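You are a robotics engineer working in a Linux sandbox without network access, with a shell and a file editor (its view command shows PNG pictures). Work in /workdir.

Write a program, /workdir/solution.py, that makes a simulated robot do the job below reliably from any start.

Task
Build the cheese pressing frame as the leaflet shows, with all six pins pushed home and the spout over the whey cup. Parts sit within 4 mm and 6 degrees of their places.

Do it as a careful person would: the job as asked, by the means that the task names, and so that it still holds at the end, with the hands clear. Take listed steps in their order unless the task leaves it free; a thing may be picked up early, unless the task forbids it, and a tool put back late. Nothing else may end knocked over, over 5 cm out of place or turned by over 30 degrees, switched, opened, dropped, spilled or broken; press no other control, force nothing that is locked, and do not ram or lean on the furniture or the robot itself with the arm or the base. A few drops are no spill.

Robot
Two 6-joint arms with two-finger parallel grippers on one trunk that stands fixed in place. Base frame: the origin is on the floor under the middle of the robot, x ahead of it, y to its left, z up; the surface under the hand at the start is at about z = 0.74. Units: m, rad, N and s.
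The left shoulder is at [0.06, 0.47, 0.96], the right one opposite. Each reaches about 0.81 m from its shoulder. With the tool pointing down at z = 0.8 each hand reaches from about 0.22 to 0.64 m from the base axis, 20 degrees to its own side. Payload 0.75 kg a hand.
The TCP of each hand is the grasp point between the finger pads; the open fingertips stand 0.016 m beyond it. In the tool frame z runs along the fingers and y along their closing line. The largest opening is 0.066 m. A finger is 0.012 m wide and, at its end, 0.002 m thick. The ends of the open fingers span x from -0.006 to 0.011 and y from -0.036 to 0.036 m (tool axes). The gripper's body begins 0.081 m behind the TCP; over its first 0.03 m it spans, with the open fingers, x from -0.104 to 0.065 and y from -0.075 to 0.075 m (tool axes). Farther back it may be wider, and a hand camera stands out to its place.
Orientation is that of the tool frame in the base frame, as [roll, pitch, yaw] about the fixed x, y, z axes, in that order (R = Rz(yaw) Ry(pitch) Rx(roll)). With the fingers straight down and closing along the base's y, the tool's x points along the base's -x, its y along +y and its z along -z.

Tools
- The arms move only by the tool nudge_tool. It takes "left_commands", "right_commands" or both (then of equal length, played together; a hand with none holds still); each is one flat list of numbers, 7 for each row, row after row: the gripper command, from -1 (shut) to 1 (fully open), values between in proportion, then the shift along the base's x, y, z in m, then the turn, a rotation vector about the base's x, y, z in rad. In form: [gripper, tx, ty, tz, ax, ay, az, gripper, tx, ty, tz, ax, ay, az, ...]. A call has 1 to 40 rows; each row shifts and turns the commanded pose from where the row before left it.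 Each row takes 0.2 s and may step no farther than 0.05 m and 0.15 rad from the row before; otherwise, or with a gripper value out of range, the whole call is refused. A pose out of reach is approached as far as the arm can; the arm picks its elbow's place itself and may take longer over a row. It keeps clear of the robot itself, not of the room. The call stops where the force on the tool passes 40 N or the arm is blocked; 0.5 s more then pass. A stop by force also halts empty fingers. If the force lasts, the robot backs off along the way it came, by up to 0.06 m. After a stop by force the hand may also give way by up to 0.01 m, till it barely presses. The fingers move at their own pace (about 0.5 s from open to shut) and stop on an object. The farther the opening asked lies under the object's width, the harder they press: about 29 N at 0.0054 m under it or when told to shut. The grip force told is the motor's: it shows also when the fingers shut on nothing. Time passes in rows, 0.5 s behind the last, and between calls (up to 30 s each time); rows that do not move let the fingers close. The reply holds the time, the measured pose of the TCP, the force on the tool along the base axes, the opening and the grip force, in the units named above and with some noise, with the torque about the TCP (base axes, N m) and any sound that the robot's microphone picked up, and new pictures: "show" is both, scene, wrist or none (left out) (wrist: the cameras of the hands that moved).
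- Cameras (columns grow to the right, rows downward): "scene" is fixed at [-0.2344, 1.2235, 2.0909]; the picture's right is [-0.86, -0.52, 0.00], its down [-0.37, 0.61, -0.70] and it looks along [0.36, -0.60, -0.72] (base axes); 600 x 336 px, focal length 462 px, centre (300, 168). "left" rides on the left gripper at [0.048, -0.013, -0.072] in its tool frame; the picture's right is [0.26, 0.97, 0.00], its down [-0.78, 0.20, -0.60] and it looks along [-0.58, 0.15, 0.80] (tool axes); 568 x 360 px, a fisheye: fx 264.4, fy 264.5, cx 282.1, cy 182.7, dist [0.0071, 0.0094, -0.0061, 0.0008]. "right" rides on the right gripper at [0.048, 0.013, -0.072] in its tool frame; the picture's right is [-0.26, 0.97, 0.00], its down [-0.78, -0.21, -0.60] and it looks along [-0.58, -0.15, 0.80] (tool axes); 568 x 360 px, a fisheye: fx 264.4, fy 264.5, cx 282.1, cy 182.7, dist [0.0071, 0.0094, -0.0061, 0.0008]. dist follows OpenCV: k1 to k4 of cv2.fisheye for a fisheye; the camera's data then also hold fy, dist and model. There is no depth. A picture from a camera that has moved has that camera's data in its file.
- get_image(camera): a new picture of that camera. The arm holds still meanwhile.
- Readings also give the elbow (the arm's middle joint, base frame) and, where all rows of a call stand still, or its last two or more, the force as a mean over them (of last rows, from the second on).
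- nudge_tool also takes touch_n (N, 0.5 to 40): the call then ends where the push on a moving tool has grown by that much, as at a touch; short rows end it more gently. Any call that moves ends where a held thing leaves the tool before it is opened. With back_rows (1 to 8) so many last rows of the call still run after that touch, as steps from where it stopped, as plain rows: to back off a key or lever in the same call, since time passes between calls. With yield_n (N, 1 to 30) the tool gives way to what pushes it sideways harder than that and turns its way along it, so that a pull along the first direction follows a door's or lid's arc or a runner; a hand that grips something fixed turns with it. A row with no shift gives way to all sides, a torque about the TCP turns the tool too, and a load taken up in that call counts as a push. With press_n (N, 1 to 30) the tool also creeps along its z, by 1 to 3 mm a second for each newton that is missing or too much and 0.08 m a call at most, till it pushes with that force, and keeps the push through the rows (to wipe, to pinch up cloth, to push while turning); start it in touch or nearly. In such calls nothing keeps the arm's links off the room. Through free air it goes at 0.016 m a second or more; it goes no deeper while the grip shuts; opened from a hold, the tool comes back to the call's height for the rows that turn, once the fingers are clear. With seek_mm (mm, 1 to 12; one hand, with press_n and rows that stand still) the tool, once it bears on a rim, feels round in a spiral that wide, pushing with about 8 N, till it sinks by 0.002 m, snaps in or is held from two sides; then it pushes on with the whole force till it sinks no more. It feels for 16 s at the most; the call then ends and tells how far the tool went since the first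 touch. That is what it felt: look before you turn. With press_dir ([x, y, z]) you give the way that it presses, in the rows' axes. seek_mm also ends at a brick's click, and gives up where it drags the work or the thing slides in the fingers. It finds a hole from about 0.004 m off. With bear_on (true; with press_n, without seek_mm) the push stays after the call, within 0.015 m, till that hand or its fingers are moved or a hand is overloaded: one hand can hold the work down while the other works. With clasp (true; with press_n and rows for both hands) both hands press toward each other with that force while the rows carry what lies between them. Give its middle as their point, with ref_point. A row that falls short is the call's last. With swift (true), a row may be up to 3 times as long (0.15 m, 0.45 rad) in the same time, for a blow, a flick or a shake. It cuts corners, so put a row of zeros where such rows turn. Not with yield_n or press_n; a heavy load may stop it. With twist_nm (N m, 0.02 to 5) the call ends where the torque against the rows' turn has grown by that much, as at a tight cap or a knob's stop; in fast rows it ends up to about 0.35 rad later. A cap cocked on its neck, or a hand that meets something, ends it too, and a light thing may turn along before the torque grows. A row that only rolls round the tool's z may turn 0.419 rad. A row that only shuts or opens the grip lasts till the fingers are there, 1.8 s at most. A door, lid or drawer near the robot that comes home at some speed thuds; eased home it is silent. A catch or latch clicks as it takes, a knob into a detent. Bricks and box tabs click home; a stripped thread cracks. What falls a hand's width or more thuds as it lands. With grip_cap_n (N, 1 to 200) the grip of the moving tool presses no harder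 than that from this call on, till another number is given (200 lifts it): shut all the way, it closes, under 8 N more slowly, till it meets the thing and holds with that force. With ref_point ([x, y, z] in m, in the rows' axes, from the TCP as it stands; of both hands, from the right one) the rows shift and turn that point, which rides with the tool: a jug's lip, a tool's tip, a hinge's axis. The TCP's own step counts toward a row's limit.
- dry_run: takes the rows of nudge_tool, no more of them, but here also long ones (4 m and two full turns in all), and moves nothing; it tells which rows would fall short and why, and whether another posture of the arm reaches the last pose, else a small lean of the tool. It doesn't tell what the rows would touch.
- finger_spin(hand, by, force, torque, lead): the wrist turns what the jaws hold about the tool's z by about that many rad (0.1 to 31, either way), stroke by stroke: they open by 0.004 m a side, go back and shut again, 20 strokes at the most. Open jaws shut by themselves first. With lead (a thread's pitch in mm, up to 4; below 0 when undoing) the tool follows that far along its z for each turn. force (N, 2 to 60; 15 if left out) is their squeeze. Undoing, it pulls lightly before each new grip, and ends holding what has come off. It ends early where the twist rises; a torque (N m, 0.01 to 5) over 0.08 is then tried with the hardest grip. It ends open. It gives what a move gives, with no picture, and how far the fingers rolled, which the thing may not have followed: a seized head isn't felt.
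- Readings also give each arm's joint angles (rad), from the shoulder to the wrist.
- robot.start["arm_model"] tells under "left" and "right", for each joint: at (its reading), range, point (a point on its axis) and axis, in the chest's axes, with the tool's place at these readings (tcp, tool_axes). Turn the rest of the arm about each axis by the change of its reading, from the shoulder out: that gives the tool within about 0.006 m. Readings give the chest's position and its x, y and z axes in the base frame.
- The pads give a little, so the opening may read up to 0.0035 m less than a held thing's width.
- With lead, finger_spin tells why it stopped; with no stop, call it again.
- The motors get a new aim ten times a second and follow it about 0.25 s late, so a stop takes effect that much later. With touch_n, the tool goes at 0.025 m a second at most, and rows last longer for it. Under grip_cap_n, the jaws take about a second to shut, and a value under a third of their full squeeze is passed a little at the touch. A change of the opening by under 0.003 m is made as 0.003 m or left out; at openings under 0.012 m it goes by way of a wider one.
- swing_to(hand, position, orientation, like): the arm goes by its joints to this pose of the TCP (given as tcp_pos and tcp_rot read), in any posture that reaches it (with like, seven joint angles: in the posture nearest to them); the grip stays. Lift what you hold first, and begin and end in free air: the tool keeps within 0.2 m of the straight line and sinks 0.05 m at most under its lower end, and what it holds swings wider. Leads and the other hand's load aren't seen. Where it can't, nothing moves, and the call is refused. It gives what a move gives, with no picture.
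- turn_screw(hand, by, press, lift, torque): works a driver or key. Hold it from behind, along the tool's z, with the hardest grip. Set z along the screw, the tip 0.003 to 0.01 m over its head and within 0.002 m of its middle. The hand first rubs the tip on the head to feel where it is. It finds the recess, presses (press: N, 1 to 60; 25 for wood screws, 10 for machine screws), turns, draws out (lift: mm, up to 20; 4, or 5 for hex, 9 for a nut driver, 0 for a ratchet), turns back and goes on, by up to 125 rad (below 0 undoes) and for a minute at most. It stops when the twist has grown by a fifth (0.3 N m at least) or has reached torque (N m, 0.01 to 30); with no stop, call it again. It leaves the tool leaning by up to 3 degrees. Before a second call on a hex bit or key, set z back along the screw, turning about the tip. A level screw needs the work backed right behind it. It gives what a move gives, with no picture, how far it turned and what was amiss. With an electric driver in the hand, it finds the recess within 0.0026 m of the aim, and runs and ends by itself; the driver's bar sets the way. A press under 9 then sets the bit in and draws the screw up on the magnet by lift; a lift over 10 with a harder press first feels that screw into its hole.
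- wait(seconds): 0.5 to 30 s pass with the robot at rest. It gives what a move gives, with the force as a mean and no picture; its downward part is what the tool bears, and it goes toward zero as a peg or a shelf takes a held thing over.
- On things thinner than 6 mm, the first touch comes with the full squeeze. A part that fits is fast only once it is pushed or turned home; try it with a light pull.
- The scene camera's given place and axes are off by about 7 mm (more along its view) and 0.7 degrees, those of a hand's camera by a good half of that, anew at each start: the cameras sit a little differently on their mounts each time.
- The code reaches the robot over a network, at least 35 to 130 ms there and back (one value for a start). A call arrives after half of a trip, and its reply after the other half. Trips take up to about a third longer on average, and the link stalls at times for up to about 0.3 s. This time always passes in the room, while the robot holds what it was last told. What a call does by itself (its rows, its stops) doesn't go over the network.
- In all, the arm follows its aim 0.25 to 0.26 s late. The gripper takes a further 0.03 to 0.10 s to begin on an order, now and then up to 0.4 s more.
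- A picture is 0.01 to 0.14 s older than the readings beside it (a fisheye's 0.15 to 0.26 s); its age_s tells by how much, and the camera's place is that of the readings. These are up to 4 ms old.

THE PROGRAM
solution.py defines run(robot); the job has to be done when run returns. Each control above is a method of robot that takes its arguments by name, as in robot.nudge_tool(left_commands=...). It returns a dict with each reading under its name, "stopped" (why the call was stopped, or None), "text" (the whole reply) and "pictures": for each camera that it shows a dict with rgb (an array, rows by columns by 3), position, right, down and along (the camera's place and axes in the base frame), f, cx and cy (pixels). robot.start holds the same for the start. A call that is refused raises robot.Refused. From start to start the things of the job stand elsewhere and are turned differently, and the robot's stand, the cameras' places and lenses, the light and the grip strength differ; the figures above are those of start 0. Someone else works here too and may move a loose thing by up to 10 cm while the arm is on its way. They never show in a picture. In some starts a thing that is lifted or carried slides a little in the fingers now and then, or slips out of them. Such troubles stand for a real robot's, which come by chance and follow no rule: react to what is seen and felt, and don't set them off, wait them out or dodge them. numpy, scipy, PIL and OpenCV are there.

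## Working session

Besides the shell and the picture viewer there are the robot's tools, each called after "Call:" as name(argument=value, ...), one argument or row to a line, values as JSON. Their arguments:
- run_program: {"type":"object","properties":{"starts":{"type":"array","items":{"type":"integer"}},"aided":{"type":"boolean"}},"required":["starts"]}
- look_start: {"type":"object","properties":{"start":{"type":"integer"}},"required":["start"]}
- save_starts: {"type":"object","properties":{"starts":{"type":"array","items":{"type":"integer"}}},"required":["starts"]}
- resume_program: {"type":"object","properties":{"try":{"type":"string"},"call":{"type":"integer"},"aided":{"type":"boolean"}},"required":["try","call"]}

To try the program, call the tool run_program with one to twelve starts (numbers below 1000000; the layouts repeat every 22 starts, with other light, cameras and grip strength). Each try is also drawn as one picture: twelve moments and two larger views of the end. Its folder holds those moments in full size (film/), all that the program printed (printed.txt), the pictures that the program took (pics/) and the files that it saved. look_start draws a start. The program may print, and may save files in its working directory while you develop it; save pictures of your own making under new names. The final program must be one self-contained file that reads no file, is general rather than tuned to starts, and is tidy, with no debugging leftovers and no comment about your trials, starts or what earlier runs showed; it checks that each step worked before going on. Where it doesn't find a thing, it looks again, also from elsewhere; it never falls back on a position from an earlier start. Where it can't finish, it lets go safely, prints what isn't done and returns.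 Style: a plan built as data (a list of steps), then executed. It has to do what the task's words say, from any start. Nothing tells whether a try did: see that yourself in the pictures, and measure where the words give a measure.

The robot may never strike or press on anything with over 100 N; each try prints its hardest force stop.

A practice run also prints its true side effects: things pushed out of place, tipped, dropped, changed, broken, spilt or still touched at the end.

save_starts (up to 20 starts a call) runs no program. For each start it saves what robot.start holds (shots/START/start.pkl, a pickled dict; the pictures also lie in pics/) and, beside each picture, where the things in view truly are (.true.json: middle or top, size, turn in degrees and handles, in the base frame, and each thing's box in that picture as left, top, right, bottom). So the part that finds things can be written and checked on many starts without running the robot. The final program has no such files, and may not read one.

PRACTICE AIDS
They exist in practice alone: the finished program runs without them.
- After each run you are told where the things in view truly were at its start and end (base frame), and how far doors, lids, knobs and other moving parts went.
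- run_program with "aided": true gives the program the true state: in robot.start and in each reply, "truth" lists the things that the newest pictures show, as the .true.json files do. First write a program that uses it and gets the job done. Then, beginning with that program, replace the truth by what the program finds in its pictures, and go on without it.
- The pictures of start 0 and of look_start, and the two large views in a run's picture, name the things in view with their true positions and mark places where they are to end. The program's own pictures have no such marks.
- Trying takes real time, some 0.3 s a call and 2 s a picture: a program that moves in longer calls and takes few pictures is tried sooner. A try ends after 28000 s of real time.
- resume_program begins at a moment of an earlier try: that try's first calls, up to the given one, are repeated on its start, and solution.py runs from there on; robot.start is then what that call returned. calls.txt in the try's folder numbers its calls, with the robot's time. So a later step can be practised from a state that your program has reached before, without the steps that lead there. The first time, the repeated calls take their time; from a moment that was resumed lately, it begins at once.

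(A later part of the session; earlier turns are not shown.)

```bash
cd /workdir && cat src/d_view.py src/e_parts.py src/f_arm.py
```

```text
# ---------------------------------------------------------------- pictures

class View:
    """A picture with its lens, the supposed pose of its camera, and the edges found in it."""

    BINS = 8

    def __init__(self, picture):
        self.rgb = np.asarray(picture["rgb"])[..., :3].astype(np.float32)
        self.height, self.width = self.rgb.shape[:2]
        self.focal = np.array([picture["f"], picture.get("fy", picture["f"])], float)
        self.centre = np.array([picture["cx"], picture["cy"]], float)
        self.dist = np.array(picture["dist"], float) if picture.get("model") == "fisheye" else None
        u, _, v = np.linalg.svd(np.array([picture["right"], picture["down"], picture["along"]], float).T)
        self.pose = frame(picture["position"], u @ v)
        self.smooth = cv2.GaussianBlur(self.rgb, (0, 0), 0.6)
        self.free = np.zeros((self.height, self.width), np.uint8)
        self.free[2:-2, 2:-2] = 1
        if self.dist is not None:
            rows, columns = np.indices(self.free.shape)
            self.free[np.hypot(columns - self.centre[0], rows - self.centre[1]) > 0.48 * self.width] = 0
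        self._chamfer = None

    def pixels(self, points):
        """Pixel positions of points given in the camera's frame."""
        points = np.asarray(points, float)
        if self.dist is None:
            return points[..., :2] / np.maximum(points[..., 2:], 1e-6) * self.focal + self.centre
        r = np.hypot(points[..., 0], points[..., 1]) + 1e-12
        angle = np.arctan2(r, points[..., 2])
        square, (a, b, c, d) = np.minimum(angle ** 2, 2.0), self.dist
        bent = angle * (1 + square * (a + square * (b + square * (c + square * d))))
        return points[..., :2] * (bent / r)[..., None] * self.focal + self.centre

    def project(self, points):
        return self.pixels(carry(inverse(self.pose), points))

    def rays(self, pixels):
        flat = (np.asarray(pixels, float) - self.centre) / self.focal
        r = np.linalg.norm(flat, axis=-1, keepdims=True) + 1e-12
        angle = np.arctan(r)
        if self.dist is not None:
            angle, (a, b, c, d) = r, self.dist
            for _ in range(6):
                square = angle ** 2
                angle = r / (1 + square * (a + square * (b + square * (c + square * d))))
        return np.concatenate([flat / r * np.sin(angle), np.cos(angle)], -1) @ self.pose[:3, :3].T

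    def on_level(self, pixels, z):
        rays = self.rays(pixels)
        return self.pose[:3, 3] + rays * ((z - self.pose[2, 3]) / np.minimum(rays[..., 2:], -1e-3))

    def lookup(self, image, pixels):
        index = np.rint(pixels).astype(int)
        return image[np.clip(index[..., 1], 0, self.height - 1), np.clip(index[..., 0], 0, self.width - 1)]

    def shows(self, pixels):
        return self.lookup(self.free, pixels) > 0

    def chamfer(self):
        """For each direction of an edge's normal, the distance of every pixel to such an edge."""
        if self._chamfer is None:
            soft = cv2.GaussianBlur(self.rgb, (0, 0), 1.0)
            gx, gy = cv2.Sobel(soft, -1, 1, 0) / 8, cv2.Sobel(soft, -1, 0, 1) / 8
            xx, yy, xy = (gx * gx).sum(2), (gy * gy).sum(2), (gx * gy).sum(2)
            angle = np.arctan2(2 * xy, xx - yy) / 2
            size = 16 * np.sqrt((xx + yy + np.hypot(xx - yy, 2 * xy)) / 2)
            edge = cv2.Canny((size * np.cos(angle)).astype(np.int16), (size * np.sin(angle)).astype(np.int16),
                             16 * 3.0, 16 * 6.0, L2gradient=True) > 0
            maps = []
            for k in range(self.BINS):
                fits = np.abs(wrap(2 * (angle - k * np.pi / self.BINS))) < 2 * 22 * DEG
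                maps.append(cv2.distanceTransform(1 - (edge & fits).astype(np.uint8), cv2.DIST_L2, 5))
            self._chamfer = np.array(maps)
        return self._chamfer

    def edge_offsets(self, pixels, normals, reach):
        """Along each normal, the offset of the likeliest edge within about the reach, and its strength."""
        steps = np.arange(-np.ceil(2 * reach + 2), np.ceil(2 * reach + 2) + 0.25, 0.5)
        tangents = normals[:, ::-1] * [1, -1]
        profile = 0
        for aside in (-1.2, 0, 1.2):
            at = ((pixels + aside * tangents)[:, None] + steps[:, None] * normals[:, None]).astype(np.float32)
            profile = profile + cv2.remap(self.smooth, at[..., 0], at[..., 1], cv2.INTER_CUBIC,
                                          borderMode=cv2.BORDER_REPLICATE) / 3
        slope = np.linalg.norm(profile[:, 2:] - profile[:, :-2], axis=2)
        left, middle, right = slope[:, :-2], slope[:, 1:-1], slope[:, 2:]
        offsets = steps[2:-2] + 0.25 * np.clip((right - left) / (2 * middle - left - right + 1e-6), -1, 1)
        strength = np.where((middle >= left) & (middle > right), middle ** 2 / (middle ** 2 + 7.0 ** 2), 0)
        best = np.argmax(strength * np.sqrt(middle) * np.exp(-0.5 * (offsets / reach) ** 2), axis=1)
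        index = np.arange(len(pixels))
        return offsets[index, best], strength[index, best]


@dataclass(eq=False)
class Body:
    """A shape at a pose in the base frame."""
    shape: Shape
    pose: np.ndarray


@dataclass
class Trace:
    """The visible edges of a body in a view."""
    points: np.ndarray      # in the body's frame
    pixels: np.ndarray
    normals: np.ndarray
    slopes: np.ndarray      # pixel motion for a motion of the point in the base frame
    weights: np.ndarray

    def motion(self, world, origin):
        """Pixel motion for a step (shift and turn about the origin) of the points."""
        return np.concatenate([self.slopes, np.cross((world - origin)[:, None], self.slopes)], axis=2)


def visible(view, body, screens=()):
    """Points, tangents and pixels of the body's edges that nothing hides from the camera."""
    eye = view.pose[:3, 3]
    own_eye = carry(inverse(body.pose), eye)
    points, tangents = body.shape.edges(own_eye)
    pixels = view.project(carry(body.pose, points))
    keep = view.shows(pixels)
    keep[keep] = ~body.shape.hides(own_eye, points[keep])
    for screen in screens:
        if screen is not body and keep.any():
            to_screen = inverse(screen.pose)
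            keep[keep] = ~screen.shape.hides(carry(to_screen, eye), carry(to_screen @ body.pose, points[keep]), 0.1 * MM)
    return points[keep], tangents[keep], pixels[keep]


def trace(view, body, screens=()):
    points, tangents, pixels = visible(view, body, screens)
    world = carry(body.pose, points)
    slopes = np.stack([view.project(world + 1e-5 * axis) - pixels for axis in np.eye(3)], axis=2) / 1e-5
    along = np.einsum("nij,nj->ni", slopes, tangents @ body.pose[:3, :3].T)
    normals = unit(along[:, ::-1] * [1, -1])
    weights = np.minimum(np.linalg.norm(along, axis=1) * body.shape.spacing * MM / 3, 1)
    if len(points) > 1:
        i, j = cKDTree(pixels).query_pairs(4.0, output_type="ndarray").T
        apart = np.abs(((pixels[i] - pixels[j]) * normals[i]).sum(1))
        crowded = (np.abs((normals[i] * normals[j]).sum(1)) > 0.95) & (apart > 0.5) & (apart < 2.5)
        weights[np.union1d(i[crowded], j[crowded])] *= 0.25
    return Trace(points, pixels, normals, slopes, weights)


def search(view, edges, motion, cov, rng, tries=1500):
    """The step, drawn from a prior, that lays traced edges best onto those of the picture, and its score."""
    pick = rng.choice(len(edges.weights), min(220, len(edges.weights)), replace=False)
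    pixels, motion, weights = edges.pixels[pick], motion[pick], edges.weights[pick] + 0.05
    bins = np.rint(np.arctan2(*edges.normals[pick].T[::-1]) / np.pi * View.BINS).astype(int) % View.BINS
    chamfer = view.chamfer()
    metric = np.einsum("nia,nib->ab", motion, motion) / len(pick)
    precision = np.linalg.inv(cov)
    width = max(np.sqrt(np.trace(metric @ cov)) / 3.5, 1.0)
    steps = rng.standard_normal((tries, len(cov))) @ np.linalg.cholesky(cov).T * 1.3
    steps[0] = 0
    while True:
        at = np.rint(pixels + np.einsum("nia,ha->hni", motion, steps, optimize=True)).astype(int)
        columns, rows = np.clip(at[..., 0], 0, view.width - 1), np.clip(at[..., 1], 0, view.height - 1)
        close = np.where(view.free[rows, columns] > 0, np.exp(-0.5 * (chamfer[bins, rows, columns] / width) ** 2), 0.3)
        scores = close @ weights / weights.sum() - 0.004 * ((steps @ precision) * steps).sum(1)
        order = np.argsort(-scores)
        if width < 0.9:
            return steps[order[0]], scores[order[0]]
        best = steps[order[:tries // 40]]
        jitter = np.linalg.cholesky(np.linalg.inv(precision + 3 * metric / width ** 2))
        steps = np.vstack([best, best[rng.integers(len(best), size=tries // 2)]
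                           + rng.standard_normal((tries // 2, len(cov))) @ jitter.T])
        width *= 0.72


def measure(view, edges, reach):
    """Offsets of the picture's edges from the traced ones, with weights that shut out stray matches."""
    offsets, strength = view.edge_offsets(edges.pixels, edges.normals, reach)
    return offsets, edges.weights * strength / (1 + (offsets / (0.6 * reach)) ** 2) ** 2


def agreement(view, edges, sections):
    """The share of the traced edges that the picture shows: over all, and in the worst section of the body."""
    offsets, strength = view.edge_offsets(edges.pixels, edges.normals, 1.0)
    shown = edges.weights * strength * np.exp(-0.5 * offsets ** 2)
    section = np.linalg.norm(edges.points[:, None] - sections, axis=2).argmin(1)
    share = shown.sum() / edges.weights.sum()
    return share, ((np.bincount(section, shown) + 1.5 * share) / (np.bincount(section, edges.weights) + 1.5)).min()


@dataclass
class Fit:
    """How a body's edges fit a picture: the step to the best pose, and what the picture says about such steps."""
    step: np.ndarray
    information: np.ndarray
    pull: np.ndarray
    agreement: float
    weakest: float
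    extent: float


def in_the_way(view, body, bodies):
    """Those bodies that may stand between the camera and this one."""
    def cone(one):
        centre, radius = one.shape.ball
        ray = carry(one.pose, centre) - view.pose[:3, 3]
        length = np.linalg.norm(ray)
        return ray / length, np.arcsin(radius / length) if radius < length else np.pi, length - radius, length + radius

    ray, angle, _, far = cone(body)
    cones = [(other, *cone(other)) for other in bodies if other is not body]
    return [other for other, way, wide, near, _ in cones if near < far and np.arccos(np.clip(way @ ray, -1, 1)) < angle + wide]


def fit(view, body, prior, bodies, rng, doubt=None):
    """Fits a body whose pose has the given covariance. The search for it spans the doubt, if that is given."""
    screens = in_the_way(view, body, bodies)
    edges = trace(view, body, screens)
    if edges.weights.sum() < 4:
        return None
    doubt = prior if doubt is None else doubt
    motion = edges.motion(carry(body.pose, edges.points), body.pose[:3, 3])
    blur = np.sqrt(np.einsum("nia,ab,nib->", motion, doubt, motion) / len(motion))
    step = search(view, edges, motion, doubt, rng, 3000 if blur > 15 else 1200)[0] if blur > 1.2 else np.zeros(6)
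    precision = np.linalg.inv(prior)
    for reach in (2.5, 2.0, 1.5, 1.2, 1.2):
        pose = nudged(body.pose, step)
        edges = trace(view, Body(body.shape, pose), screens)
        if edges.weights.sum() < 4:
            return None
        offsets, weights = measure(view, edges, reach)
        slopes = np.einsum("ni,nia->na", edges.normals, edges.motion(carry(pose, edges.points), pose[:3, 3]))
        weighted = slopes.T * weights / 0.9 ** 2
        information, pull = weighted @ slopes, weighted @ (offsets + slopes @ step)
        step = np.linalg.solve(information + precision, pull)
    return Fit(step, information, pull, *agreement(view, edges, body.shape.sections), edges.weights.sum())


# ---------------------------------------------------------------- the parts, each in its frame as assembled

def holes(shape, half, z, radius=3.7, y=0.0):
    for sign in (1, -1):
        shape.circle((sign * half, y, z), EX, radius)


def fork(shape, half, z0, z1, hole):
    for sign in (1, -1):
        shape.box((half - 6.05) / 2, half, z0, z1, x=sign * (half + 6.05) / 2)
    holes(shape, half, hole)


def base_shape():
    shape = Shape(3)
    shape.box(64.3, 119.3, 0, 18.4)
    for y in (85, -85):
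        shape.prism((16.5, 16.5, 18.4, 0, y), (16.5, 16.5, 54.8, 0, y))
        shape.square(13.3, 13.3, 54.8, y=y)
        holes(shape, 16.5, 40, y=y)
        for sign in (1, -1):
            shape.solid(1.6, 16.5, 18, 54.8, sign * 14.9, y)
            shape.solid(16.5, 1.6, 18, 54.8, 0, y + sign * 14.9)
            shape.circle((sign * 50, y / 85 * 105, 19.5), EZ, 7.8)
            shape.disc(18, 24, 5, x=sign * 50, y=y / 85 * 105, ends=(False, False), sides=False)
    shape.disc(18.4, 24, 54.1, 51.3, sides=False)
    shape.box(31.5, 30, 0, 1, x=-95.8)
    shape.disc(1, 6.5, 24.3, 22.4, x=-96.7, sides=False)
    return shape


def post_shape(tall):
    shape = Shape()
    for x, y, _ in shape.square(12.3, 12.3, 0.2):
        shape.line((x, y, 0), (x * 1.05, y * 1.05, 12))
        shape.line((x * 1.05, y * 1.05, 12), (x * 1.05, y * 1.05, 114.8))
    shape.square(12.9, 12.9, 114.8)
    shape.solid(12.3, 12.3, 0, 12)
    shape.solid(12.9, 12.9, 12, 114.8)
    holes(shape, 12.9, 22)
    holes(shape, 10.6, 142.2)
    shape.box(10.6, 10.6, 114.8, 168.5 if tall else 152.3)
    if tall:
        fork(shape, 10.6, 168.5, 194.6, 180.6)
    else:
        shape.square(9.8, 9.8, 154.8)
        shape.solid(9.8, 9.8, 152, 154.8)
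    return shape


def bar_shape():
    shape = Shape()
    shape.prism((18.9, 109.6, 0.2), (18.9, 109.6, 17.6))
    start = -109.6
    for y, half in ((-85, 11.5), (0, 10.45), (85, 11.5)):
        shape.prism((half, half, 0.2, 0, y), (half, half, 17.6, 0, y))
        for sign in (1, -1):
            shape.solid((18.9 - half) / 2, half + 1, 0.2, 17.6, sign * (18.9 + half) / 2, y)
        shape.solid(18.9, (y - half - start) / 2, 0.2, 17.6, y=(y - half + start) / 2)
        start = y + half
    shape.solid(18.9, (109.6 - start) / 2, 0.2, 17.6, y=(109.6 + start) / 2)
    return shape


def plunger_shape():
    shape = Shape()
    shape.box(9.4, 9.4, 0.1, 93)
    fork(shape, 9.7, 93, 118.8, 104)
    return shape


def lever_shape():
    shape = Shape()
    shape.box(5.4, 117.4, 0, 20.6, y=-17.6)
    shape.disc(0, 20.6, 16, 5.4, y=-150.2)
    for y in (0, 85):
        holes(shape, 5.4, 10.8, y=y)
    return shape


def pin_shape():
    shape = Shape(1.5)
    shape.tube((-21.6, 0, 0), (0, 0, 0), 7.9)
    shape.tube((0, 0, 0), (32, 0, 0), 3.0, ends=(False, False))
    shape.outline((32, 0, 0), (40, 0, 0), 3.0, 1.1)
    shape.tube((32, 0, 0), (40, 0, 0), 1.1, ends=(False, True), sides=False)
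    return shape


def dish_shape():
    shape = Shape(3)
    shape.disc(0, 19.4, 50, 46.4, ends=(False, True))
    shape.circle((0, 0, 0), EZ, 50)
    shape.disc(0, 4, 47, ends=(False, False), sides=False)
    shape.disc(4, 8.2, 41.2, 39.3, ends=(False, True), sides=False)
    for y in (7.7, -7.7):
        shape.line((-47, y, 28), (-86, y, 28))
        shape.line((-50, y, 20), (-86, y, 20))
        shape.line((-86, y, 20), (-86, y, 28))
        shape.solid(19.5, 0.8, 20, 28, -66.5, y * 0.9)
    shape.line((-86, -7.7, 21), (-86, 7.7, 21))
    shape.solid(19.5, 7.7, 20, 22, -66.5)
    return shape


def round_shape(spacing, *discs):
    """Stacked discs (bottom, top, radius, bore); a negative bore marks a filling, of which only the top shows."""
    shape = Shape(spacing)
    for z0, z1, radius, bore in discs:
        shape.disc(z0, z1, radius, max(bore, 0), ends=(bore >= 0, True), sides=bore >= 0)
    return shape


def rack_shape():
    shape = Shape(3)
    shape.box(34.9, 150.4, 0, 6)
    shape.disc(6, 29.5, 11, 6, y=-131.2, ends=(False, True))
    for y in 134.2 - 43.3 * np.arange(6):
        for x, half_y, top in ((22.2, 7, 27), (-7, 7, 27), (-26, 3, 16)):
            shape.solid(2.5, half_y, 6, top, x, y)
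    return shape


def leaflet_shape():
    shape = Shape(6)
    corners = [(0, 210, 3), (0, -210, 3), (148, -210, 260), (148, 210, 260)]
    for k in range(4):
        shape.line(corners[k - 1], corners[k])
    shape.hull([(x + 1, y, z) for x, y, z in corners] + [(185, 210, 0), (185, -210, 0)])
    return shape


SHAPES = {
    "leaflet": leaflet_shape(), "base": base_shape(), "pin rest": rack_shape(),
    "tall post": post_shape(True), "short post": post_shape(False), "guide bar": bar_shape(),
    "plunger": plunger_shape(), "lever": lever_shape(), "pin": pin_shape(), "dish": dish_shape(),
    "cup": round_shape(2, (0, 31.2, 21.7, 18.3), (0, 3, 18.3, -1)),
    "mould": round_shape(3, (0, 59.9, 38.1, 34.3), (0, 41.9, 34.3, -1)),
    "follower": round_shape(2, (0, 7.2, 33.4, 0), (7.2, 30, 15.7, 0)),
    "peg": round_shape(1.5, (0, 15.2, 5.1, 0), (15.2, 19, 14.8, 0), (19, 80.5, 5.2, 0)),
    "large weight": round_shape(2, (0, 16, 27, 6.2)), "middling weight": round_shape(2, (0, 16, 22, 6.2)),
    "small weight": round_shape(2, (0, 16, 17, 6.2)),
}
FIXED = ("base", "pin rest")


# ---------------------------------------------------------------- the arms

class Chain:
    """Kinematics of one arm."""

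    LOW = np.array([-1.9, -1.2, 0.48, -2.9, 0.22, -2.93])
    HIGH = np.array([1.9, 1.17, 2.85, 2.9, 2.12, 2.93])
    EASE = np.array([0.3, 0.12, 0.45, 0.4, 0.45, 0.25])
    UPPER, FORE, HAND = np.array([0.0595, 0, 0.3]), 0.3, 0.1998
    CRANK = np.arctan2(UPPER[0], UPPER[2])

    def __init__(self, side, chest):
        self.sign = 1 if side == "right" else -1
        self.shoulder = np.array([0.06, -0.47 * self.sign, 0]) + chest

    def links(self, joints):
        """Tool poses, elbows and wrists for rows of joint angles."""
        q = np.atleast_2d(joints)
        upper = rz(self.sign * q[:, 0]) @ ry(q[:, 1])
        fore = upper @ ry(q[:, 2])
        elbow = self.shoulder + upper @ self.UPPER
        wrist = elbow + fore[:, :, 2] * self.FORE
        poses = np.tile(np.eye(4), (len(q), 1, 1))
        poses[:, :3, :3] = fore @ rz(self.sign * q[:, 3]) @ ry(q[:, 4]) @ rz(self.sign * q[:, 5])
        poses[:, :3, 3] = wrist + poses[:, :3, 2] * self.HAND
        return poses, elbow, wrist

    def pose(self, joints):
        return self.links(joints)[0][0]

    def jacobian(self, joints):
        poses = self.links(joints + np.vstack([np.zeros(6), 1e-6 * np.eye(6)]))[0]
        return np.array([step_to(poses[0], pose) for pose in poses[1:]]).T / 1e-6

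    def solve(self, poses):
        """Joint angles for tool poses, with the elbow up and the wrist bent forward. Out of reach, the arm is straight."""
        poses = np.reshape(poses, (-1, 4, 4))
        wrist = poses[:, :3, 3] - poses[:, :3, 2] * self.HAND - self.shoulder
        span, upper = np.linalg.norm(wrist, axis=1), np.linalg.norm(self.UPPER)
        bend = np.arccos(np.clip((span ** 2 - upper ** 2 - self.FORE ** 2) / (2 * upper * self.FORE), -1, 1))
        swing = np.arctan2(wrist[:, 1], wrist[:, 0])
        lean = (np.arctan2(np.hypot(wrist[:, 0], wrist[:, 1]), wrist[:, 2])
                - np.arctan2(self.FORE * np.sin(bend), upper + self.FORE * np.cos(bend)))
        m = (rz(swing) @ ry(lean + bend)).transpose(0, 2, 1) @ poses[:, :3, :3]
        return np.column_stack([self.sign * swing, lean - self.CRANK, bend + self.CRANK,
                                self.sign * np.arctan2(m[:, 1, 2], m[:, 0, 2]), np.arccos(np.clip(m[:, 2, 2], -1, 1)),
                                self.sign * np.arctan2(m[:, 2, 1], -m[:, 2, 0])])

    def strain(self, joints):
        """A cost that grows toward the joints' limits, a straight elbow and a straight wrist; infinite beyond them."""
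        room = np.minimum(joints - self.LOW, self.HIGH - joints)
        return np.where((room > 0).all(-1), (np.clip(1 - room / self.EASE, 0, 1) ** 2).sum(-1), np.inf)

    def near(self, pose, joints):
        """The joint angles for a pose that is close to that of the given ones."""
        scale = np.array([1, 1, 1, 0.15, 0.15, 0.15])
        for _ in range(4):
            jacobian, miss = self.jacobian(joints) * scale[:, None], step_to(self.pose(joints), pose) * scale
            joints = joints + np.linalg.solve(jacobian.T @ jacobian + 1e-4 * np.eye(6), jacobian.T @ miss)
        return joints
```

```bash
cd /workdir && cat src/g_belief.py src/h_finder.py
```

```text
# ---------------------------------------------------------------- what is known

@dataclass(eq=False)
class Thing:
    """A part. Its pose is in the base frame, or in the tool's frame while a hand holds it."""
    kind: str
    pose: np.ndarray
    slot: slice
    holder: str = None
    fitted: bool = False
    lost: bool = False
    sightings: int = 0

    @property
    def shape(self):
        return SHAPES[self.kind]


class Limb:
    """An arm's readings and the estimated errors that lie between them and the true poses."""

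    OFFSETS = np.diag(np.array([0.02, 0.012, 0.015, 0.035, 0.035, 0.06]) ** 2)
    DRIFT = spread(1.3 * MM, 0.3 * DEG)
    MOUNT = spread(3.5 * MM, 0.35 * DEG)

    def __init__(self, side, start, claim):
        self.side, self.chain = side, Chain(side, np.array(start["chest position"]))
        self.offsets, self.drift = np.zeros(6), np.zeros(6)
        self.slots = claim(self.OFFSETS), claim(self.DRIFT), claim(self.MOUNT)
        self.joints, self.gap = self.read(start)
        self.nominal = inverse(self.chain.pose(self.joints)) @ View(start["pictures"][side]).pose
        self.mount = self.nominal.copy()
        self.table_tone = np.array([-0.31, 0.03, 5.1])

    def read(self, reply):
        roll, pitch, yaw = reply[self.side + "_tcp_rot"]
        pose = frame(reply[self.side + "_tcp_pos"], rz(yaw) @ ry(pitch) @ rx(roll))
        return self.chain.near(pose, np.delete(reply[self.side + "_joint angles"], 2)), reply[self.side + "_finger_gap"]

    def tool(self, joints=None):
        """Where the tool truly is at these readings."""
        return nudged(self.chain.pose((self.joints if joints is None else joints) + self.offsets), self.drift)


class Table:
    """A map of where the bare table top has been seen, and the fixtures that follow from it."""

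    CELL = 5 * MM

    def __init__(self):
        self.xs, self.ys = np.arange(0.08, 1.1, self.CELL), np.arange(-0.9, 0.9, self.CELL)
        self.grid = np.stack(np.meshgrid(self.xs, self.ys, [TABLE], indexing="ij"), -1)[:, :, 0]
        self.seen, self.bare = (np.zeros(self.grid.shape[:2], bool) for _ in range(2))
        self.fixtures = [Body(SHAPES["leaflet"], frame([0.58, 0, TABLE]))]

    def place_fixtures(self, base):
        """The leaflet's stand is the gap in the table top behind the base."""
        evidence = np.where(self.bare, 1, -0.6 * self.seen).astype(np.float32)
        stand = np.ones((26, 92), np.float32)
        stand[4:, 4:-4] = -1
        scores = cv2.filter2D(evidence, -1, stand, anchor=(46, 4), borderType=cv2.BORDER_CONSTANT)
        offset = self.grid - base
        scores[(np.abs(offset[..., 0] - 0.24) > 0.1) | (np.abs(offset[..., 1]) > 0.22)] = -np.inf
        corner = self.grid[np.unravel_index(np.argmax(scores), scores.shape)]
        self.fixtures = [Body(SHAPES["leaflet"], frame(corner))]


class Belief:
    """An extended Kalman filter over the errors of both arms and the poses of all things."""

    FLOOR = spread(0.15 * MM, 0.15 * DEG)

    def __init__(self, start):
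        self.cov = np.zeros((0, 0))
        self.limbs = {side: Limb(side, start, self._claim) for side in SIDES}
        self.things, self.hints, self.table = [], [], Table()
        self.rng = np.random.default_rng(0)

    def _claim(self, cov):
        size = len(self.cov)
        self.cov = np.pad(self.cov, (0, 6))
        self.cov[size:, size:] = cov
        return slice(size, size + 6)

    def add(self, kind, pose, cov):
        """Enters a thing that has been found. It takes the place of the nearest lost one of its kind."""
        lost = [thing for thing in self.things if thing.kind == kind and thing.lost]
        if not lost:
            self.things.append(Thing(kind, pose, self._claim(cov)))
            return self.things[-1]
        thing = min(lost, key=lambda thing: np.linalg.norm(thing.pose[:3, 3] - pose[:3, 3]))
        thing.lost = False
        self.restate(thing, pose, np.zeros((6, len(self.cov))), cov)
        return thing

    def of_kind(self, kind):
        return [thing for thing in self.things if thing.kind == kind and not thing.lost]

    def missing(self, kind):
        return KINDS[kind].count - len(self.of_kind(kind))

    def occupied(self, kind, pose, others=()):
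        """Whether a thing at this pose would lie deep in a known one."""
        core = carry(pose, KINDS[kind].core)
        bodies = [Body(thing.shape, self.pose(thing)) for thing in self.things
                  if not thing.lost and not (thing.kind in FIXED and kind in ("pin", "peg"))]
        for body in bodies + self.table.fixtures + list(others):
            distances = body.shape.distance(carry(inverse(body.pose), core))
            if (distances < 0).mean() > 0.25 or distances.min() < -6 * MM:
                return True
        return False

    def pose(self, thing):
        return self.limbs[thing.holder].tool() @ thing.pose if thing.holder else thing.pose

    def camera(self, side):
        return self.limbs[side].tool() @ self.limbs[side].mount

    def hand_bodies(self, side):
        limb = self.limbs[side]
        return [Body(finger_shape(limb.gap), limb.tool()), Body(PALM, limb.tool())]

    # Slopes tell how a pose (as a step in the base frame) depends on the whole state.

    def tool_slopes(self, side, point=None):
        limb = self.limbs[side]
        slopes = np.zeros((6, len(self.cov)))
        slopes[:, limb.slots[0]], slopes[:, limb.slots[1]] = limb.chain.jacobian(limb.joints + limb.offsets), np.eye(6)
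        return slopes if point is None else leverage(limb.tool()[:3, 3], point) @ slopes

    def camera_slopes(self, side, point):
        limb, slopes = self.limbs[side], self.tool_slopes(side, point)
        slopes[:, limb.slots[2]] = leverage(self.camera(side)[:3, 3], point) @ both(limb.tool()[:3, :3])
        return slopes

    def slopes(self, thing, point=None):
        origin = self.pose(thing)[:3, 3]
        slopes = self.tool_slopes(thing.holder, origin) if thing.holder else np.zeros((6, len(self.cov)))
        slopes[:, thing.slot] = both(self.limbs[thing.holder].tool()[:3, :3]) if thing.holder else np.eye(6)
        return slopes if point is None else leverage(origin, point) @ slopes

    def doubt(self, slopes):
        return slopes @ self.cov @ slopes.T + spread(0.02 * MM, 0.02 * DEG)

    def absorb(self, slopes, information, pull, floor=FLOOR):
        """Takes in a measurement of the step that the slopes describe, trusting it no better than the floor."""
        damping = np.linalg.inv(np.eye(6) + information @ floor)
        information, pull = damping @ information, damping @ pull
        link = self.cov @ slopes.T
        gain = link @ np.linalg.inv(np.eye(6) + information @ slopes @ link)
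        change = gain @ pull
        self.cov = self.cov - gain @ information @ link.T
        self.cov = (self.cov + self.cov.T) / 2
        for limb in self.limbs.values():
            limb.offsets = limb.offsets + change[limb.slots[0]]
            limb.drift = limb.drift + change[limb.slots[1]]
            limb.mount = nudged(limb.mount, change[limb.slots[2]])
        for thing in self.things:
            thing.pose = nudged(thing.pose, change[thing.slot])

    def restate(self, thing, pose, slopes, cov):
        """Gives a thing a new pose that hangs on the state by the slopes, with some doubt of its own."""
        rows = slopes @ self.cov
        self.cov[thing.slot, :], self.cov[:, thing.slot] = rows, rows.T
        self.cov[thing.slot, thing.slot] = rows @ slopes.T + cov
        thing.pose = pose

    def loosen(self, thing, cov):
        """Adds doubt, given in the base frame, to a thing's pose."""
        axes = both(self.limbs[thing.holder].tool()[:3, :3]) if thing.holder else np.eye(6)
        self.cov[thing.slot, thing.slot] += axes.T @ cov @ axes

    def attach(self, thing, side, grip):
        """The jaws have shut on a thing: they centre it and line it up with their pads."""
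        tool = self.limbs[side].tool()
        slopes = both(tool[:3, :3].T) @ (self.slopes(thing) - self.tool_slopes(side, thing.pose[:3, 3]))
        pose, nominal = inverse(tool) @ thing.pose, inverse(grip.tool)
        back = leverage(grip.pad, pose[:3, 3])
        shaken = spread(np.array([0.5, 3, 0.5]) * MM, np.array([12 if grip.skewed else 4, 1.2, 4]) * DEG)
        self.restate(thing, pose, slopes, back @ shaken @ back.T)
        thing.holder, thing.fitted = side, False
        slopes = np.zeros((6, len(self.cov)))
        slopes[:, thing.slot] = np.linalg.inv(back)
        firm = (0 if grip.skewed else 1) / (1.2 * DEG) ** 2
        information = np.diag([0, 1 / (0.5 * MM) ** 2, 0, firm, 0, firm])
        self.absorb(slopes, information, information @ slopes[:, thing.slot] @ step_to(pose, nominal))

    def detach(self, thing, cov):
        pose, slopes = self.pose(thing), self.slopes(thing)
        thing.holder = None
        self.restate(thing, pose, slopes, cov)

    def held(self, side):
        return next((thing for thing in self.things if thing.holder == side), None)

    def move(self, side, joints, jolt=0.0):
        """New joint readings: the farther the arm has gone, the more of its drift is new."""
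        limb = self.limbs[side]
        keep = np.exp(-np.linalg.norm(joints - limb.joints) / 0.5 - jolt)
        limb.joints, limb.drift, slot = joints, limb.drift * keep, limb.slots[1]
        self.cov[slot, :] *= keep
        self.cov[:, slot] *= keep
        self.cov[slot, slot] += (1 - keep ** 2) * limb.DRIFT

    def read(self, reply):
        for side, limb in self.limbs.items():
            joints, limb.gap = limb.read(reply)
            self.move(side, joints)


# ---------------------------------------------------------------- finding things

# Colours as warmth, greenness and lightness (logarithms; the table sets the white balance): means and spreads.
COLOURS = {
    "white": ((0.0, 0.01, 0.3), (0.14, 0.07, 0.45)), "brown": ((0.53, 0.025, -0.3), (0.24, 0.06, 0.55)),
    "pale": ((0.5, 0.1, 0.05), (0.24, 0.07, 0.3)), "cheese": ((0.4, 0.14, 0.15), (0.25, 0.1, 0.4)),
    "blue": ((-0.78, 0.0, -0.15), (0.22, 0.08, 0.35)), "yellow": ((0.88, 0.3, -0.4), (0.35, 0.14, 0.5)),
    "dark": ((-0.02, 0.01, -0.7), (0.14, 0.06, 0.35)), "red": ((0.87, -0.32, -0.25), (0.3, 0.14, 0.45)),
}
LYING = np.array([[0, 0, 1.0], [1, 0, 0], [0, 1, 0]])


def scattered(features, count):
    """Indices of rows that lie far apart."""
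    chosen, apart = [], np.full(len(features), np.inf)
    for _ in range(min(count, len(features))):
        chosen.append(int(np.argmax(apart)))
        apart = np.minimum(apart, np.linalg.norm(features - features[chosen[-1]], axis=1))
    return chosen


class Kind:
    """How a kind of thing looks, and how it lies on the table."""

    def __init__(self, name, colour, sweep, rotation=np.eye(3), count=1, coloured=lambda x, y, z: True):
        """The sweep is the range of turns on the table, in degrees, that a search has to try."""
        self.name, self.shape, self.colour, self.sweep, self.count = name, SHAPES[name], colour, sweep * DEG, count
        low, high = self.shape.skeleton.min(0), self.shape.skeleton.max(0)
        points = np.random.default_rng(0).uniform(low - 9 * MM, high + 9 * MM, (12000, 3))
        depth, painted = self.shape.distance(points), coloured(*points.T / MM)
        core, halo = points[painted & (depth < -1.2 * MM)], points[painted & (depth > 5 * MM) & (depth < 9 * MM)]
        self.core, self.halo = core[:40], halo[scattered(halo, 80)]
        turned = self.shape.skeleton @ rotation.T
        middle = (turned.min(0) + turned.max(0)) / 2
        self.resting = frame([-middle[0], -middle[1], -turned[:, 2].min()], rotation)

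    def at(self, x, y, yaw):
        return frame([x, y, TABLE], rz(yaw)) @ self.resting

    def stencil(self):
        """Some of the level edges that show from above when it lies: their points and headings."""
        eye = carry(inverse(self.resting), [0.01, 0.02, 3.0])
        points, tangents = self.shape.edges(eye)
        keep = ~self.shape.hides(eye, points + self.resting[2, :3] * 0.6 * MM)
        points, tangents = carry(self.resting, points), tangents @ self.resting[:3, :3].T
        keep &= (np.abs(tangents[:, 2]) < 0.4) & (points[:, 2] > 0.5 * MM) & (points[:, 2] < 0.07)
        points, headings = points[keep], np.arctan2(tangents[keep, 1], tangents[keep, 0])
        chosen = scattered(np.column_stack([points, 0.01 * np.cos(2 * headings), 0.01 * np.sin(2 * headings)]), 48)
        return points[chosen], headings[chosen]

    def yaws(self):
        reach = np.linalg.norm(self.stencil[0][:, :2], axis=1).max()
        count = max(1, int(self.sweep / min(0.006 / reach, 12 * DEG)))
        return (np.arange(count) / count - 0.5) * self.sweep

    def doubt(self, wide):
        """How far its pose may differ from a supposed one on the table. Pins and the peg may lie on other things."""
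        height, tilt = {"pin": (6 * MM, 10 * DEG), "peg": (3 * MM, 0.5 * DEG)}.get(self.name, (0.3 * MM, 0.3 * DEG))
        return spread([wide, wide, height], [tilt, tilt, wide / MM * DEG])


KINDS = {kind.name: kind for kind in (
    Kind("base", "brown", 120, coloured=lambda x, y, z: (z < 18) & (x > -64)),
    Kind("pin rest", "white", 180), Kind("guide bar", "brown", 180), Kind("lever", "brown", 360),
    Kind("tall post", "pale", 360, LYING), Kind("short post", "pale", 360, LYING), Kind("plunger", "white", 360, LYING),
    Kind("dish", "white", 360), Kind("mould", "cheese", 0, coloured=lambda x, y, z: (z > 34) & (np.hypot(x, y) < 18)),
    Kind("follower", "blue", 0), Kind("cup", "yellow", 0), Kind("peg", "yellow", 0), Kind("large weight", "dark", 0),
    Kind("middling weight", "dark", 0), Kind("small weight", "dark", 0),
    Kind("pin", "red", 360, count=6, coloured=lambda x, y, z: x < -2),
)}


class Overhead:
    """A view laid flat at a few levels, telling how near each cell is to an edge of each heading."""

    CELL, HEADINGS, BORDER = 3 * MM, 12, 56
    LEVELS = np.array([5, 11, 18, 27, 40, 58]) * MM

    def __init__(self, shot):
        self.shot, self.view = shot, shot.view
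        centre = self.view.pose[:2, 3] + 0.3 * self.view.pose[:2, 2]
        self.xs, self.ys = (np.arange(max(c - 0.38, low), min(c + 0.38, high), self.CELL)
                            for c, low, high in zip(centre, (0.1, -0.75), (0.95, 0.8)))
        self.grid = np.stack(np.meshgrid(self.xs, self.ys, [TABLE], indexing="ij"), -1)[:, :, 0]
        self.pixels = [self.view.project(self.grid + EZ * level) for level in self.LEVELS]
        self.nearness, self.likeness = functools.cache(self._nearness), functools.cache(self._likeness)

    def _nearness(self, level):
        view, pixels = self.view, self.pixels[level]
        along_x, along_y = np.gradient(pixels, axis=(0, 1))
        area = np.abs(along_x[..., 0] * along_y[..., 1] - along_x[..., 1] * along_y[..., 0])
        distances = view.lookup(view.chamfer().transpose(1, 2, 0), pixels)
        maps = []
        for angle in np.arange(self.HEADINGS) * np.pi / self.HEADINGS:
            tangent = np.cos(angle) * along_x + np.sin(angle) * along_y
            bins = np.rint(np.arctan2(tangent[..., :1], -tangent[..., 1:]) / np.pi * View.BINS).astype(int) % View.BINS
            width = np.maximum(0.8 * area / (np.linalg.norm(tangent, axis=-1) + 1e-9), 1.1)
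            maps.append(np.exp(-0.5 * (np.take_along_axis(distances, bins, 2)[..., 0] / width) ** 2))
        maps = np.array(maps, np.float32)
        return np.pad((maps - 0.5 * maps.mean(0)) * view.shows(pixels), ((0, 0), (self.BORDER,) * 2, (self.BORDER,) * 2))

    def _likeness(self, level, colour):
        pixels = self.pixels[level]
        return np.pad((self.shot.likeness(pixels, colour) * self.view.shows(pixels)).astype(np.float32), self.BORDER)

    def propose(self, kind, count):
        """The best few poses for a kind of thing lying on the table."""
        (points, headings), core = kind.stencil, carry(kind.resting, kind.core[:16])
        levels, core_levels = (np.abs(p[:, 2:] - self.LEVELS).argmin(1) for p in (points, core))
        rows, columns = self.grid.shape[:2]
        best, best_yaw = np.zeros((rows, columns), np.float32), np.zeros((rows, columns))
        for yaw in kind.yaws():
            cells, core_cells = (np.rint(p @ rz(yaw)[:2].T / self.CELL).astype(int) + self.BORDER for p in (points, core))
            bins = np.rint((headings + yaw) / np.pi * self.HEADINGS).astype(int) % self.HEADINGS
            edge = sum(self.nearness(level)[k, i:i + rows, j:j + columns] for level, k, (i, j) in zip(levels, bins, cells))
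            fill = sum(self.likeness(level, kind.colour)[i:i + rows, j:j + columns] for level, (i, j) in zip(core_levels, core_cells))
            score = edge / len(points) * np.minimum(fill / len(core) / 0.4, 1)
            best_yaw[score > best] = yaw
            np.maximum(best, score, out=best)
        for _ in range(count):
            i, j = np.unravel_index(np.argmax(best), best.shape)
            if best[i, j] < 0.18:
                return
            best[max(i - 3, 0):i + 4, max(j - 3, 0):j + 4] = 0
            yield kind.at(self.xs[i], self.ys[j], best_yaw[i, j])


@dataclass
class Candidate:
    """A thing that a picture seems to show."""
    kind: Kind
    start: np.ndarray
    found: Fit
    whole: float
    merit: float

    @property
    def pose(self):
        return nudged(self.start, self.found.step)


class Shot:
    """A picture of a hand's camera, taken at the pose that the belief holds, and what can be learned from it."""

    def __init__(self, belief, side, picture):
        self.belief, self.side, self.view = belief, side, View(picture)
        limb = belief.limbs[side]
        belief.move(side, limb.chain.near(self.view.pose @ inverse(limb.nominal), limb.joints))
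        self.open = self.view.free.copy()
        self._mask_fingers()
        red, green, blue = np.log(self.view.smooth + 10).transpose(2, 0, 1)
        self.tones = np.dstack([red - blue, green - (red + blue) / 2, (red + green + blue) / 3])
        table = (self.beyond > 0) & (red - blue < -0.12) & (np.abs(self.tones[..., 1]) < 0.12) & (blue > 4.5)
        self.clipped = self.view.smooth.max(2) > 247
        if table.sum() > 6000:
            limb.table_tone[2] = np.median(self.tones[table, 2])
        if (table & ~self.clipped).sum() > 6000:
            limb.table_tone[:2] = np.median(self.tones[table & ~self.clipped, :2], axis=0)
        self.tones -= (limb.table_tone - (-0.31, 0.03, 0)) * (0.6, 0.6, 1)

    def _mask_fingers(self):
        limb, view = self.belief.limbs[self.side], self.view
        view.pose = limb.mount
        grid = np.stack(np.meshgrid(np.arange(0.5, view.width, 2), np.arange(0.5, view.height, 2)), -1)
        eye = limb.mount[:3, 3]
        hidden = finger_shape(limb.gap).hides(eye, eye + 0.2 * view.rays(grid.reshape(-1, 2)), 0.6 * MM)
        hidden = cv2.resize(hidden.reshape(grid.shape[:2]).astype(np.uint8), (view.width, view.height))
        self.beyond = self.open & (1 - hidden)
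        self.refresh()

    def refresh(self, thing=None):
        """Brings the view up to the belief. Only a thing in this hand can lie in front of the fingers."""
        self.view.pose = self.belief.camera(self.side)
        self.view.free = self.open if thing is not None and thing.holder == self.side else self.beyond

    def screens(self, but=None):
        belief = self.belief
        bodies = [Body(thing.shape, belief.pose(thing)) for thing in belief.things if thing is not but and not thing.lost]
        if but is not None and but.holder == self.side:
            bodies.append(belief.hand_bodies(self.side)[0])
        return bodies + belief.hand_bodies(other_side(self.side)) + belief.table.fixtures

    def likeness(self, pixels, colour):
        """How well pixels match a colour. Overexposed ones may be paler."""
        (mean, wide), tones = np.array(COLOURS[colour]), self.view.lookup(self.tones, pixels)
        plain, pale = ((((tones - mean * fade) / wide) ** 2).sum(-1) for fade in (1, np.array([0.5, 0.7, 1])))
        return np.exp(-0.5 * np.where(self.view.lookup(self.clipped, pixels), np.minimum(plain, pale), plain))

    def well_placed(self, thing_pose, shape):
        """Whether the camera is near enough to a thing, and high enough over it, to judge what it is."""
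        ray = self.view.pose[:3, 3] - carry(thing_pose, shape.ball[0])
        return np.linalg.norm(ray) < 0.46 and unit(ray)[2] > 0.72

    def _in_sight(self, points, screens, margin=0.0):
        seen, eye = self.view.shows(self.view.project(points)), self.view.pose[:3, 3]
        for screen in screens:
            into = inverse(screen.pose)
            seen &= ~screen.shape.hides(carry(into, eye), carry(into, points), margin)
        return seen

    def colouring(self, kind, pose, screens):
        """How much of the thing is in sight, how well that has its colour, and how much the colour spills over."""
        body = Body(kind.shape, pose)
        screens = in_the_way(self.view, body, screens)
        core, halo = carry(pose, kind.core), carry(pose, kind.halo)
        seen = self._in_sight(core, screens)
        fill = self.likeness(self.view.project(core[seen]), kind.colour).mean() if seen.any() else 0.0
        whole = min(seen.mean(), self.view.shows(self.view.project(carry(pose, kind.shape.skeleton))).mean())
        beside = self._in_sight(2 * halo - self.view.pose[:3, 3], screens + [body], 3 * MM)
        spill = np.sort(self.likeness(self.view.project(halo[beside]), kind.colour))[-3:].mean() if beside.any() else 0.0
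        return whole, fill, spill

    def map_table(self):
        """Notes where the picture shows the bare table."""
        table = self.belief.table
        self.refresh()
        pixels = self.view.project(table.grid)
        warmth, greenness, lightness = self.view.lookup(self.tones, pixels).transpose(2, 0, 1)
        near = self.view.shows(pixels) & (np.linalg.norm(table.grid - self.view.pose[:3, 3], axis=2) < 0.6)
        table.seen |= near
        table.bare |= near & (warmth < -0.13) & (np.abs(greenness - 0.02) < 0.08) & (lightness > -0.4)
        for base in self.belief.of_kind("base"):
            table.place_fixtures(base.pose[:3, 3])

    def calibrate(self):
        """Finds the camera's place on the hand from the edges of the fingers."""
        belief, limb = self.belief, self.belief.limbs[self.side]
        self.view.free = self.open
        slopes = belief.tool_slopes(self.side) - belief.camera_slopes(self.side, limb.tool()[:3, 3])
        found = fit(self.view, belief.hand_bodies(self.side)[0], belief.doubt(slopes), [], belief.rng)
        if found and found.agreement > 0.6:
            belief.absorb(slopes, found.information, found.pull, spread(0.3 * MM, 0.4 * DEG))
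        self._mask_fingers()

    def learn(self, thing, found):
        belief, origin = self.belief, self.belief.pose(thing)[:3, 3]
        floor = 0.05 * MM + 0.0012 * np.linalg.norm(origin - self.view.pose[:3, 3])
        belief.absorb(belief.slopes(thing) - belief.camera_slopes(self.side, origin), found.information, found.pull,
                      spread(floor, floor / thing.shape.ball[1]))
        thing.sightings += 1

    def track(self, thing):
        """Fits a known thing and learns from it. True if it shows, False if it should but does not, else None."""
        belief, pose, kind = self.belief, self.belief.pose(thing), KINDS[thing.kind]
        self.refresh(thing)
        prior = belief.doubt(belief.slopes(thing) - belief.camera_slopes(self.side, pose[:3, 3]))
        screens, whole = self.screens(thing), 0
        for slack in (0, kind.doubt(4 * MM))[:1 if thing.holder or thing.fitted or thing.kind == "base" else 2]:
            found = fit(self.view, Body(thing.shape, pose), prior + slack, screens, belief.rng)
            if found is None or found.extent < 12:
                return None
            whole, fill, _ = self.colouring(kind, nudged(pose, found.step), screens)
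            surprise = found.step @ np.linalg.solve(prior + slack, found.step)
            thing.last = found.agreement, found.weakest, found.extent, whole, fill, surprise
            if found.agreement > 0.58 and found.weakest > 0.3 and surprise < 40 and (fill > 0.12 or whole < 0.3):
                belief.loosen(thing, np.zeros((6, 6)) + slack)
                self.learn(thing, found)
                return True
            if whole < 0.8:
                return None
        return False

    def track_all(self):
        """Fits all things, the large and sure ones first, and returns what track() says of each."""
        things = [thing for thing in self.belief.things if not thing.lost]
        things.sort(key=lambda thing: (thing.kind != "base", -thing.shape.ball[1]))
        return {thing: self.track(thing) for thing in things}

    def candidates(self, overhead, kind):
        belief, screens = self.belief, self.screens()
        for pose in overhead.propose(kind, 2 * kind.count + 1):
            if belief.occupied(kind.name, pose):
                continue
            camera = belief.doubt(belief.camera_slopes(self.side, pose[:3, 3]))
            found = fit(self.view, Body(kind.shape, pose), camera + kind.doubt(30 * MM), screens, belief.rng,
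                        camera + kind.doubt(2.5 * MM))
            if found and found.extent > 14:
                whole, fill, spill = self.colouring(kind, nudged(pose, found.step), screens)
                merit = found.agreement - 1.5 * max(0.62 - found.weakest, 0) - max(0.45 - fill, 0) - 0.25 * max(spill - 0.4, 0) * (kind.name not in FIXED)
                DEBUG(kind.name, pose, found, whole, fill, spill)
                yield Candidate(kind, pose, found, whole, merit)

    def discover(self, names, merit=0.66, whole=0.96):
        """Looks for missing things of these kinds and adds those that show clearly."""
        belief = self.belief
        self.refresh()
        names = [name for name in names if belief.missing(name)]
        overhead = Overhead(self)
        found = [one for name in names for one in self.candidates(overhead, KINDS[name])]
        claimed = []
        for one in sorted(found, key=lambda one: -(one.merit - 0.5) * one.found.extent):
            name = one.kind.name
            if one.merit < merit - 0.08 or not belief.missing(name) or belief.occupied(name, one.pose, claimed):
                continue
            plain = one.whole >= whole and self.well_placed(one.pose, one.kind.shape)
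            if one.merit > merit and (one.whole > 0.6 if name in FIXED else plain):
                thing = belief.add(name, one.start, one.kind.doubt(30 * MM))
                thing.last = one.merit, one.whole
                self.learn(thing, one.found)
            else:
                claimed.append(Body(one.kind.shape, one.pose))
                belief.hints.append(one)
        self.refresh()
```

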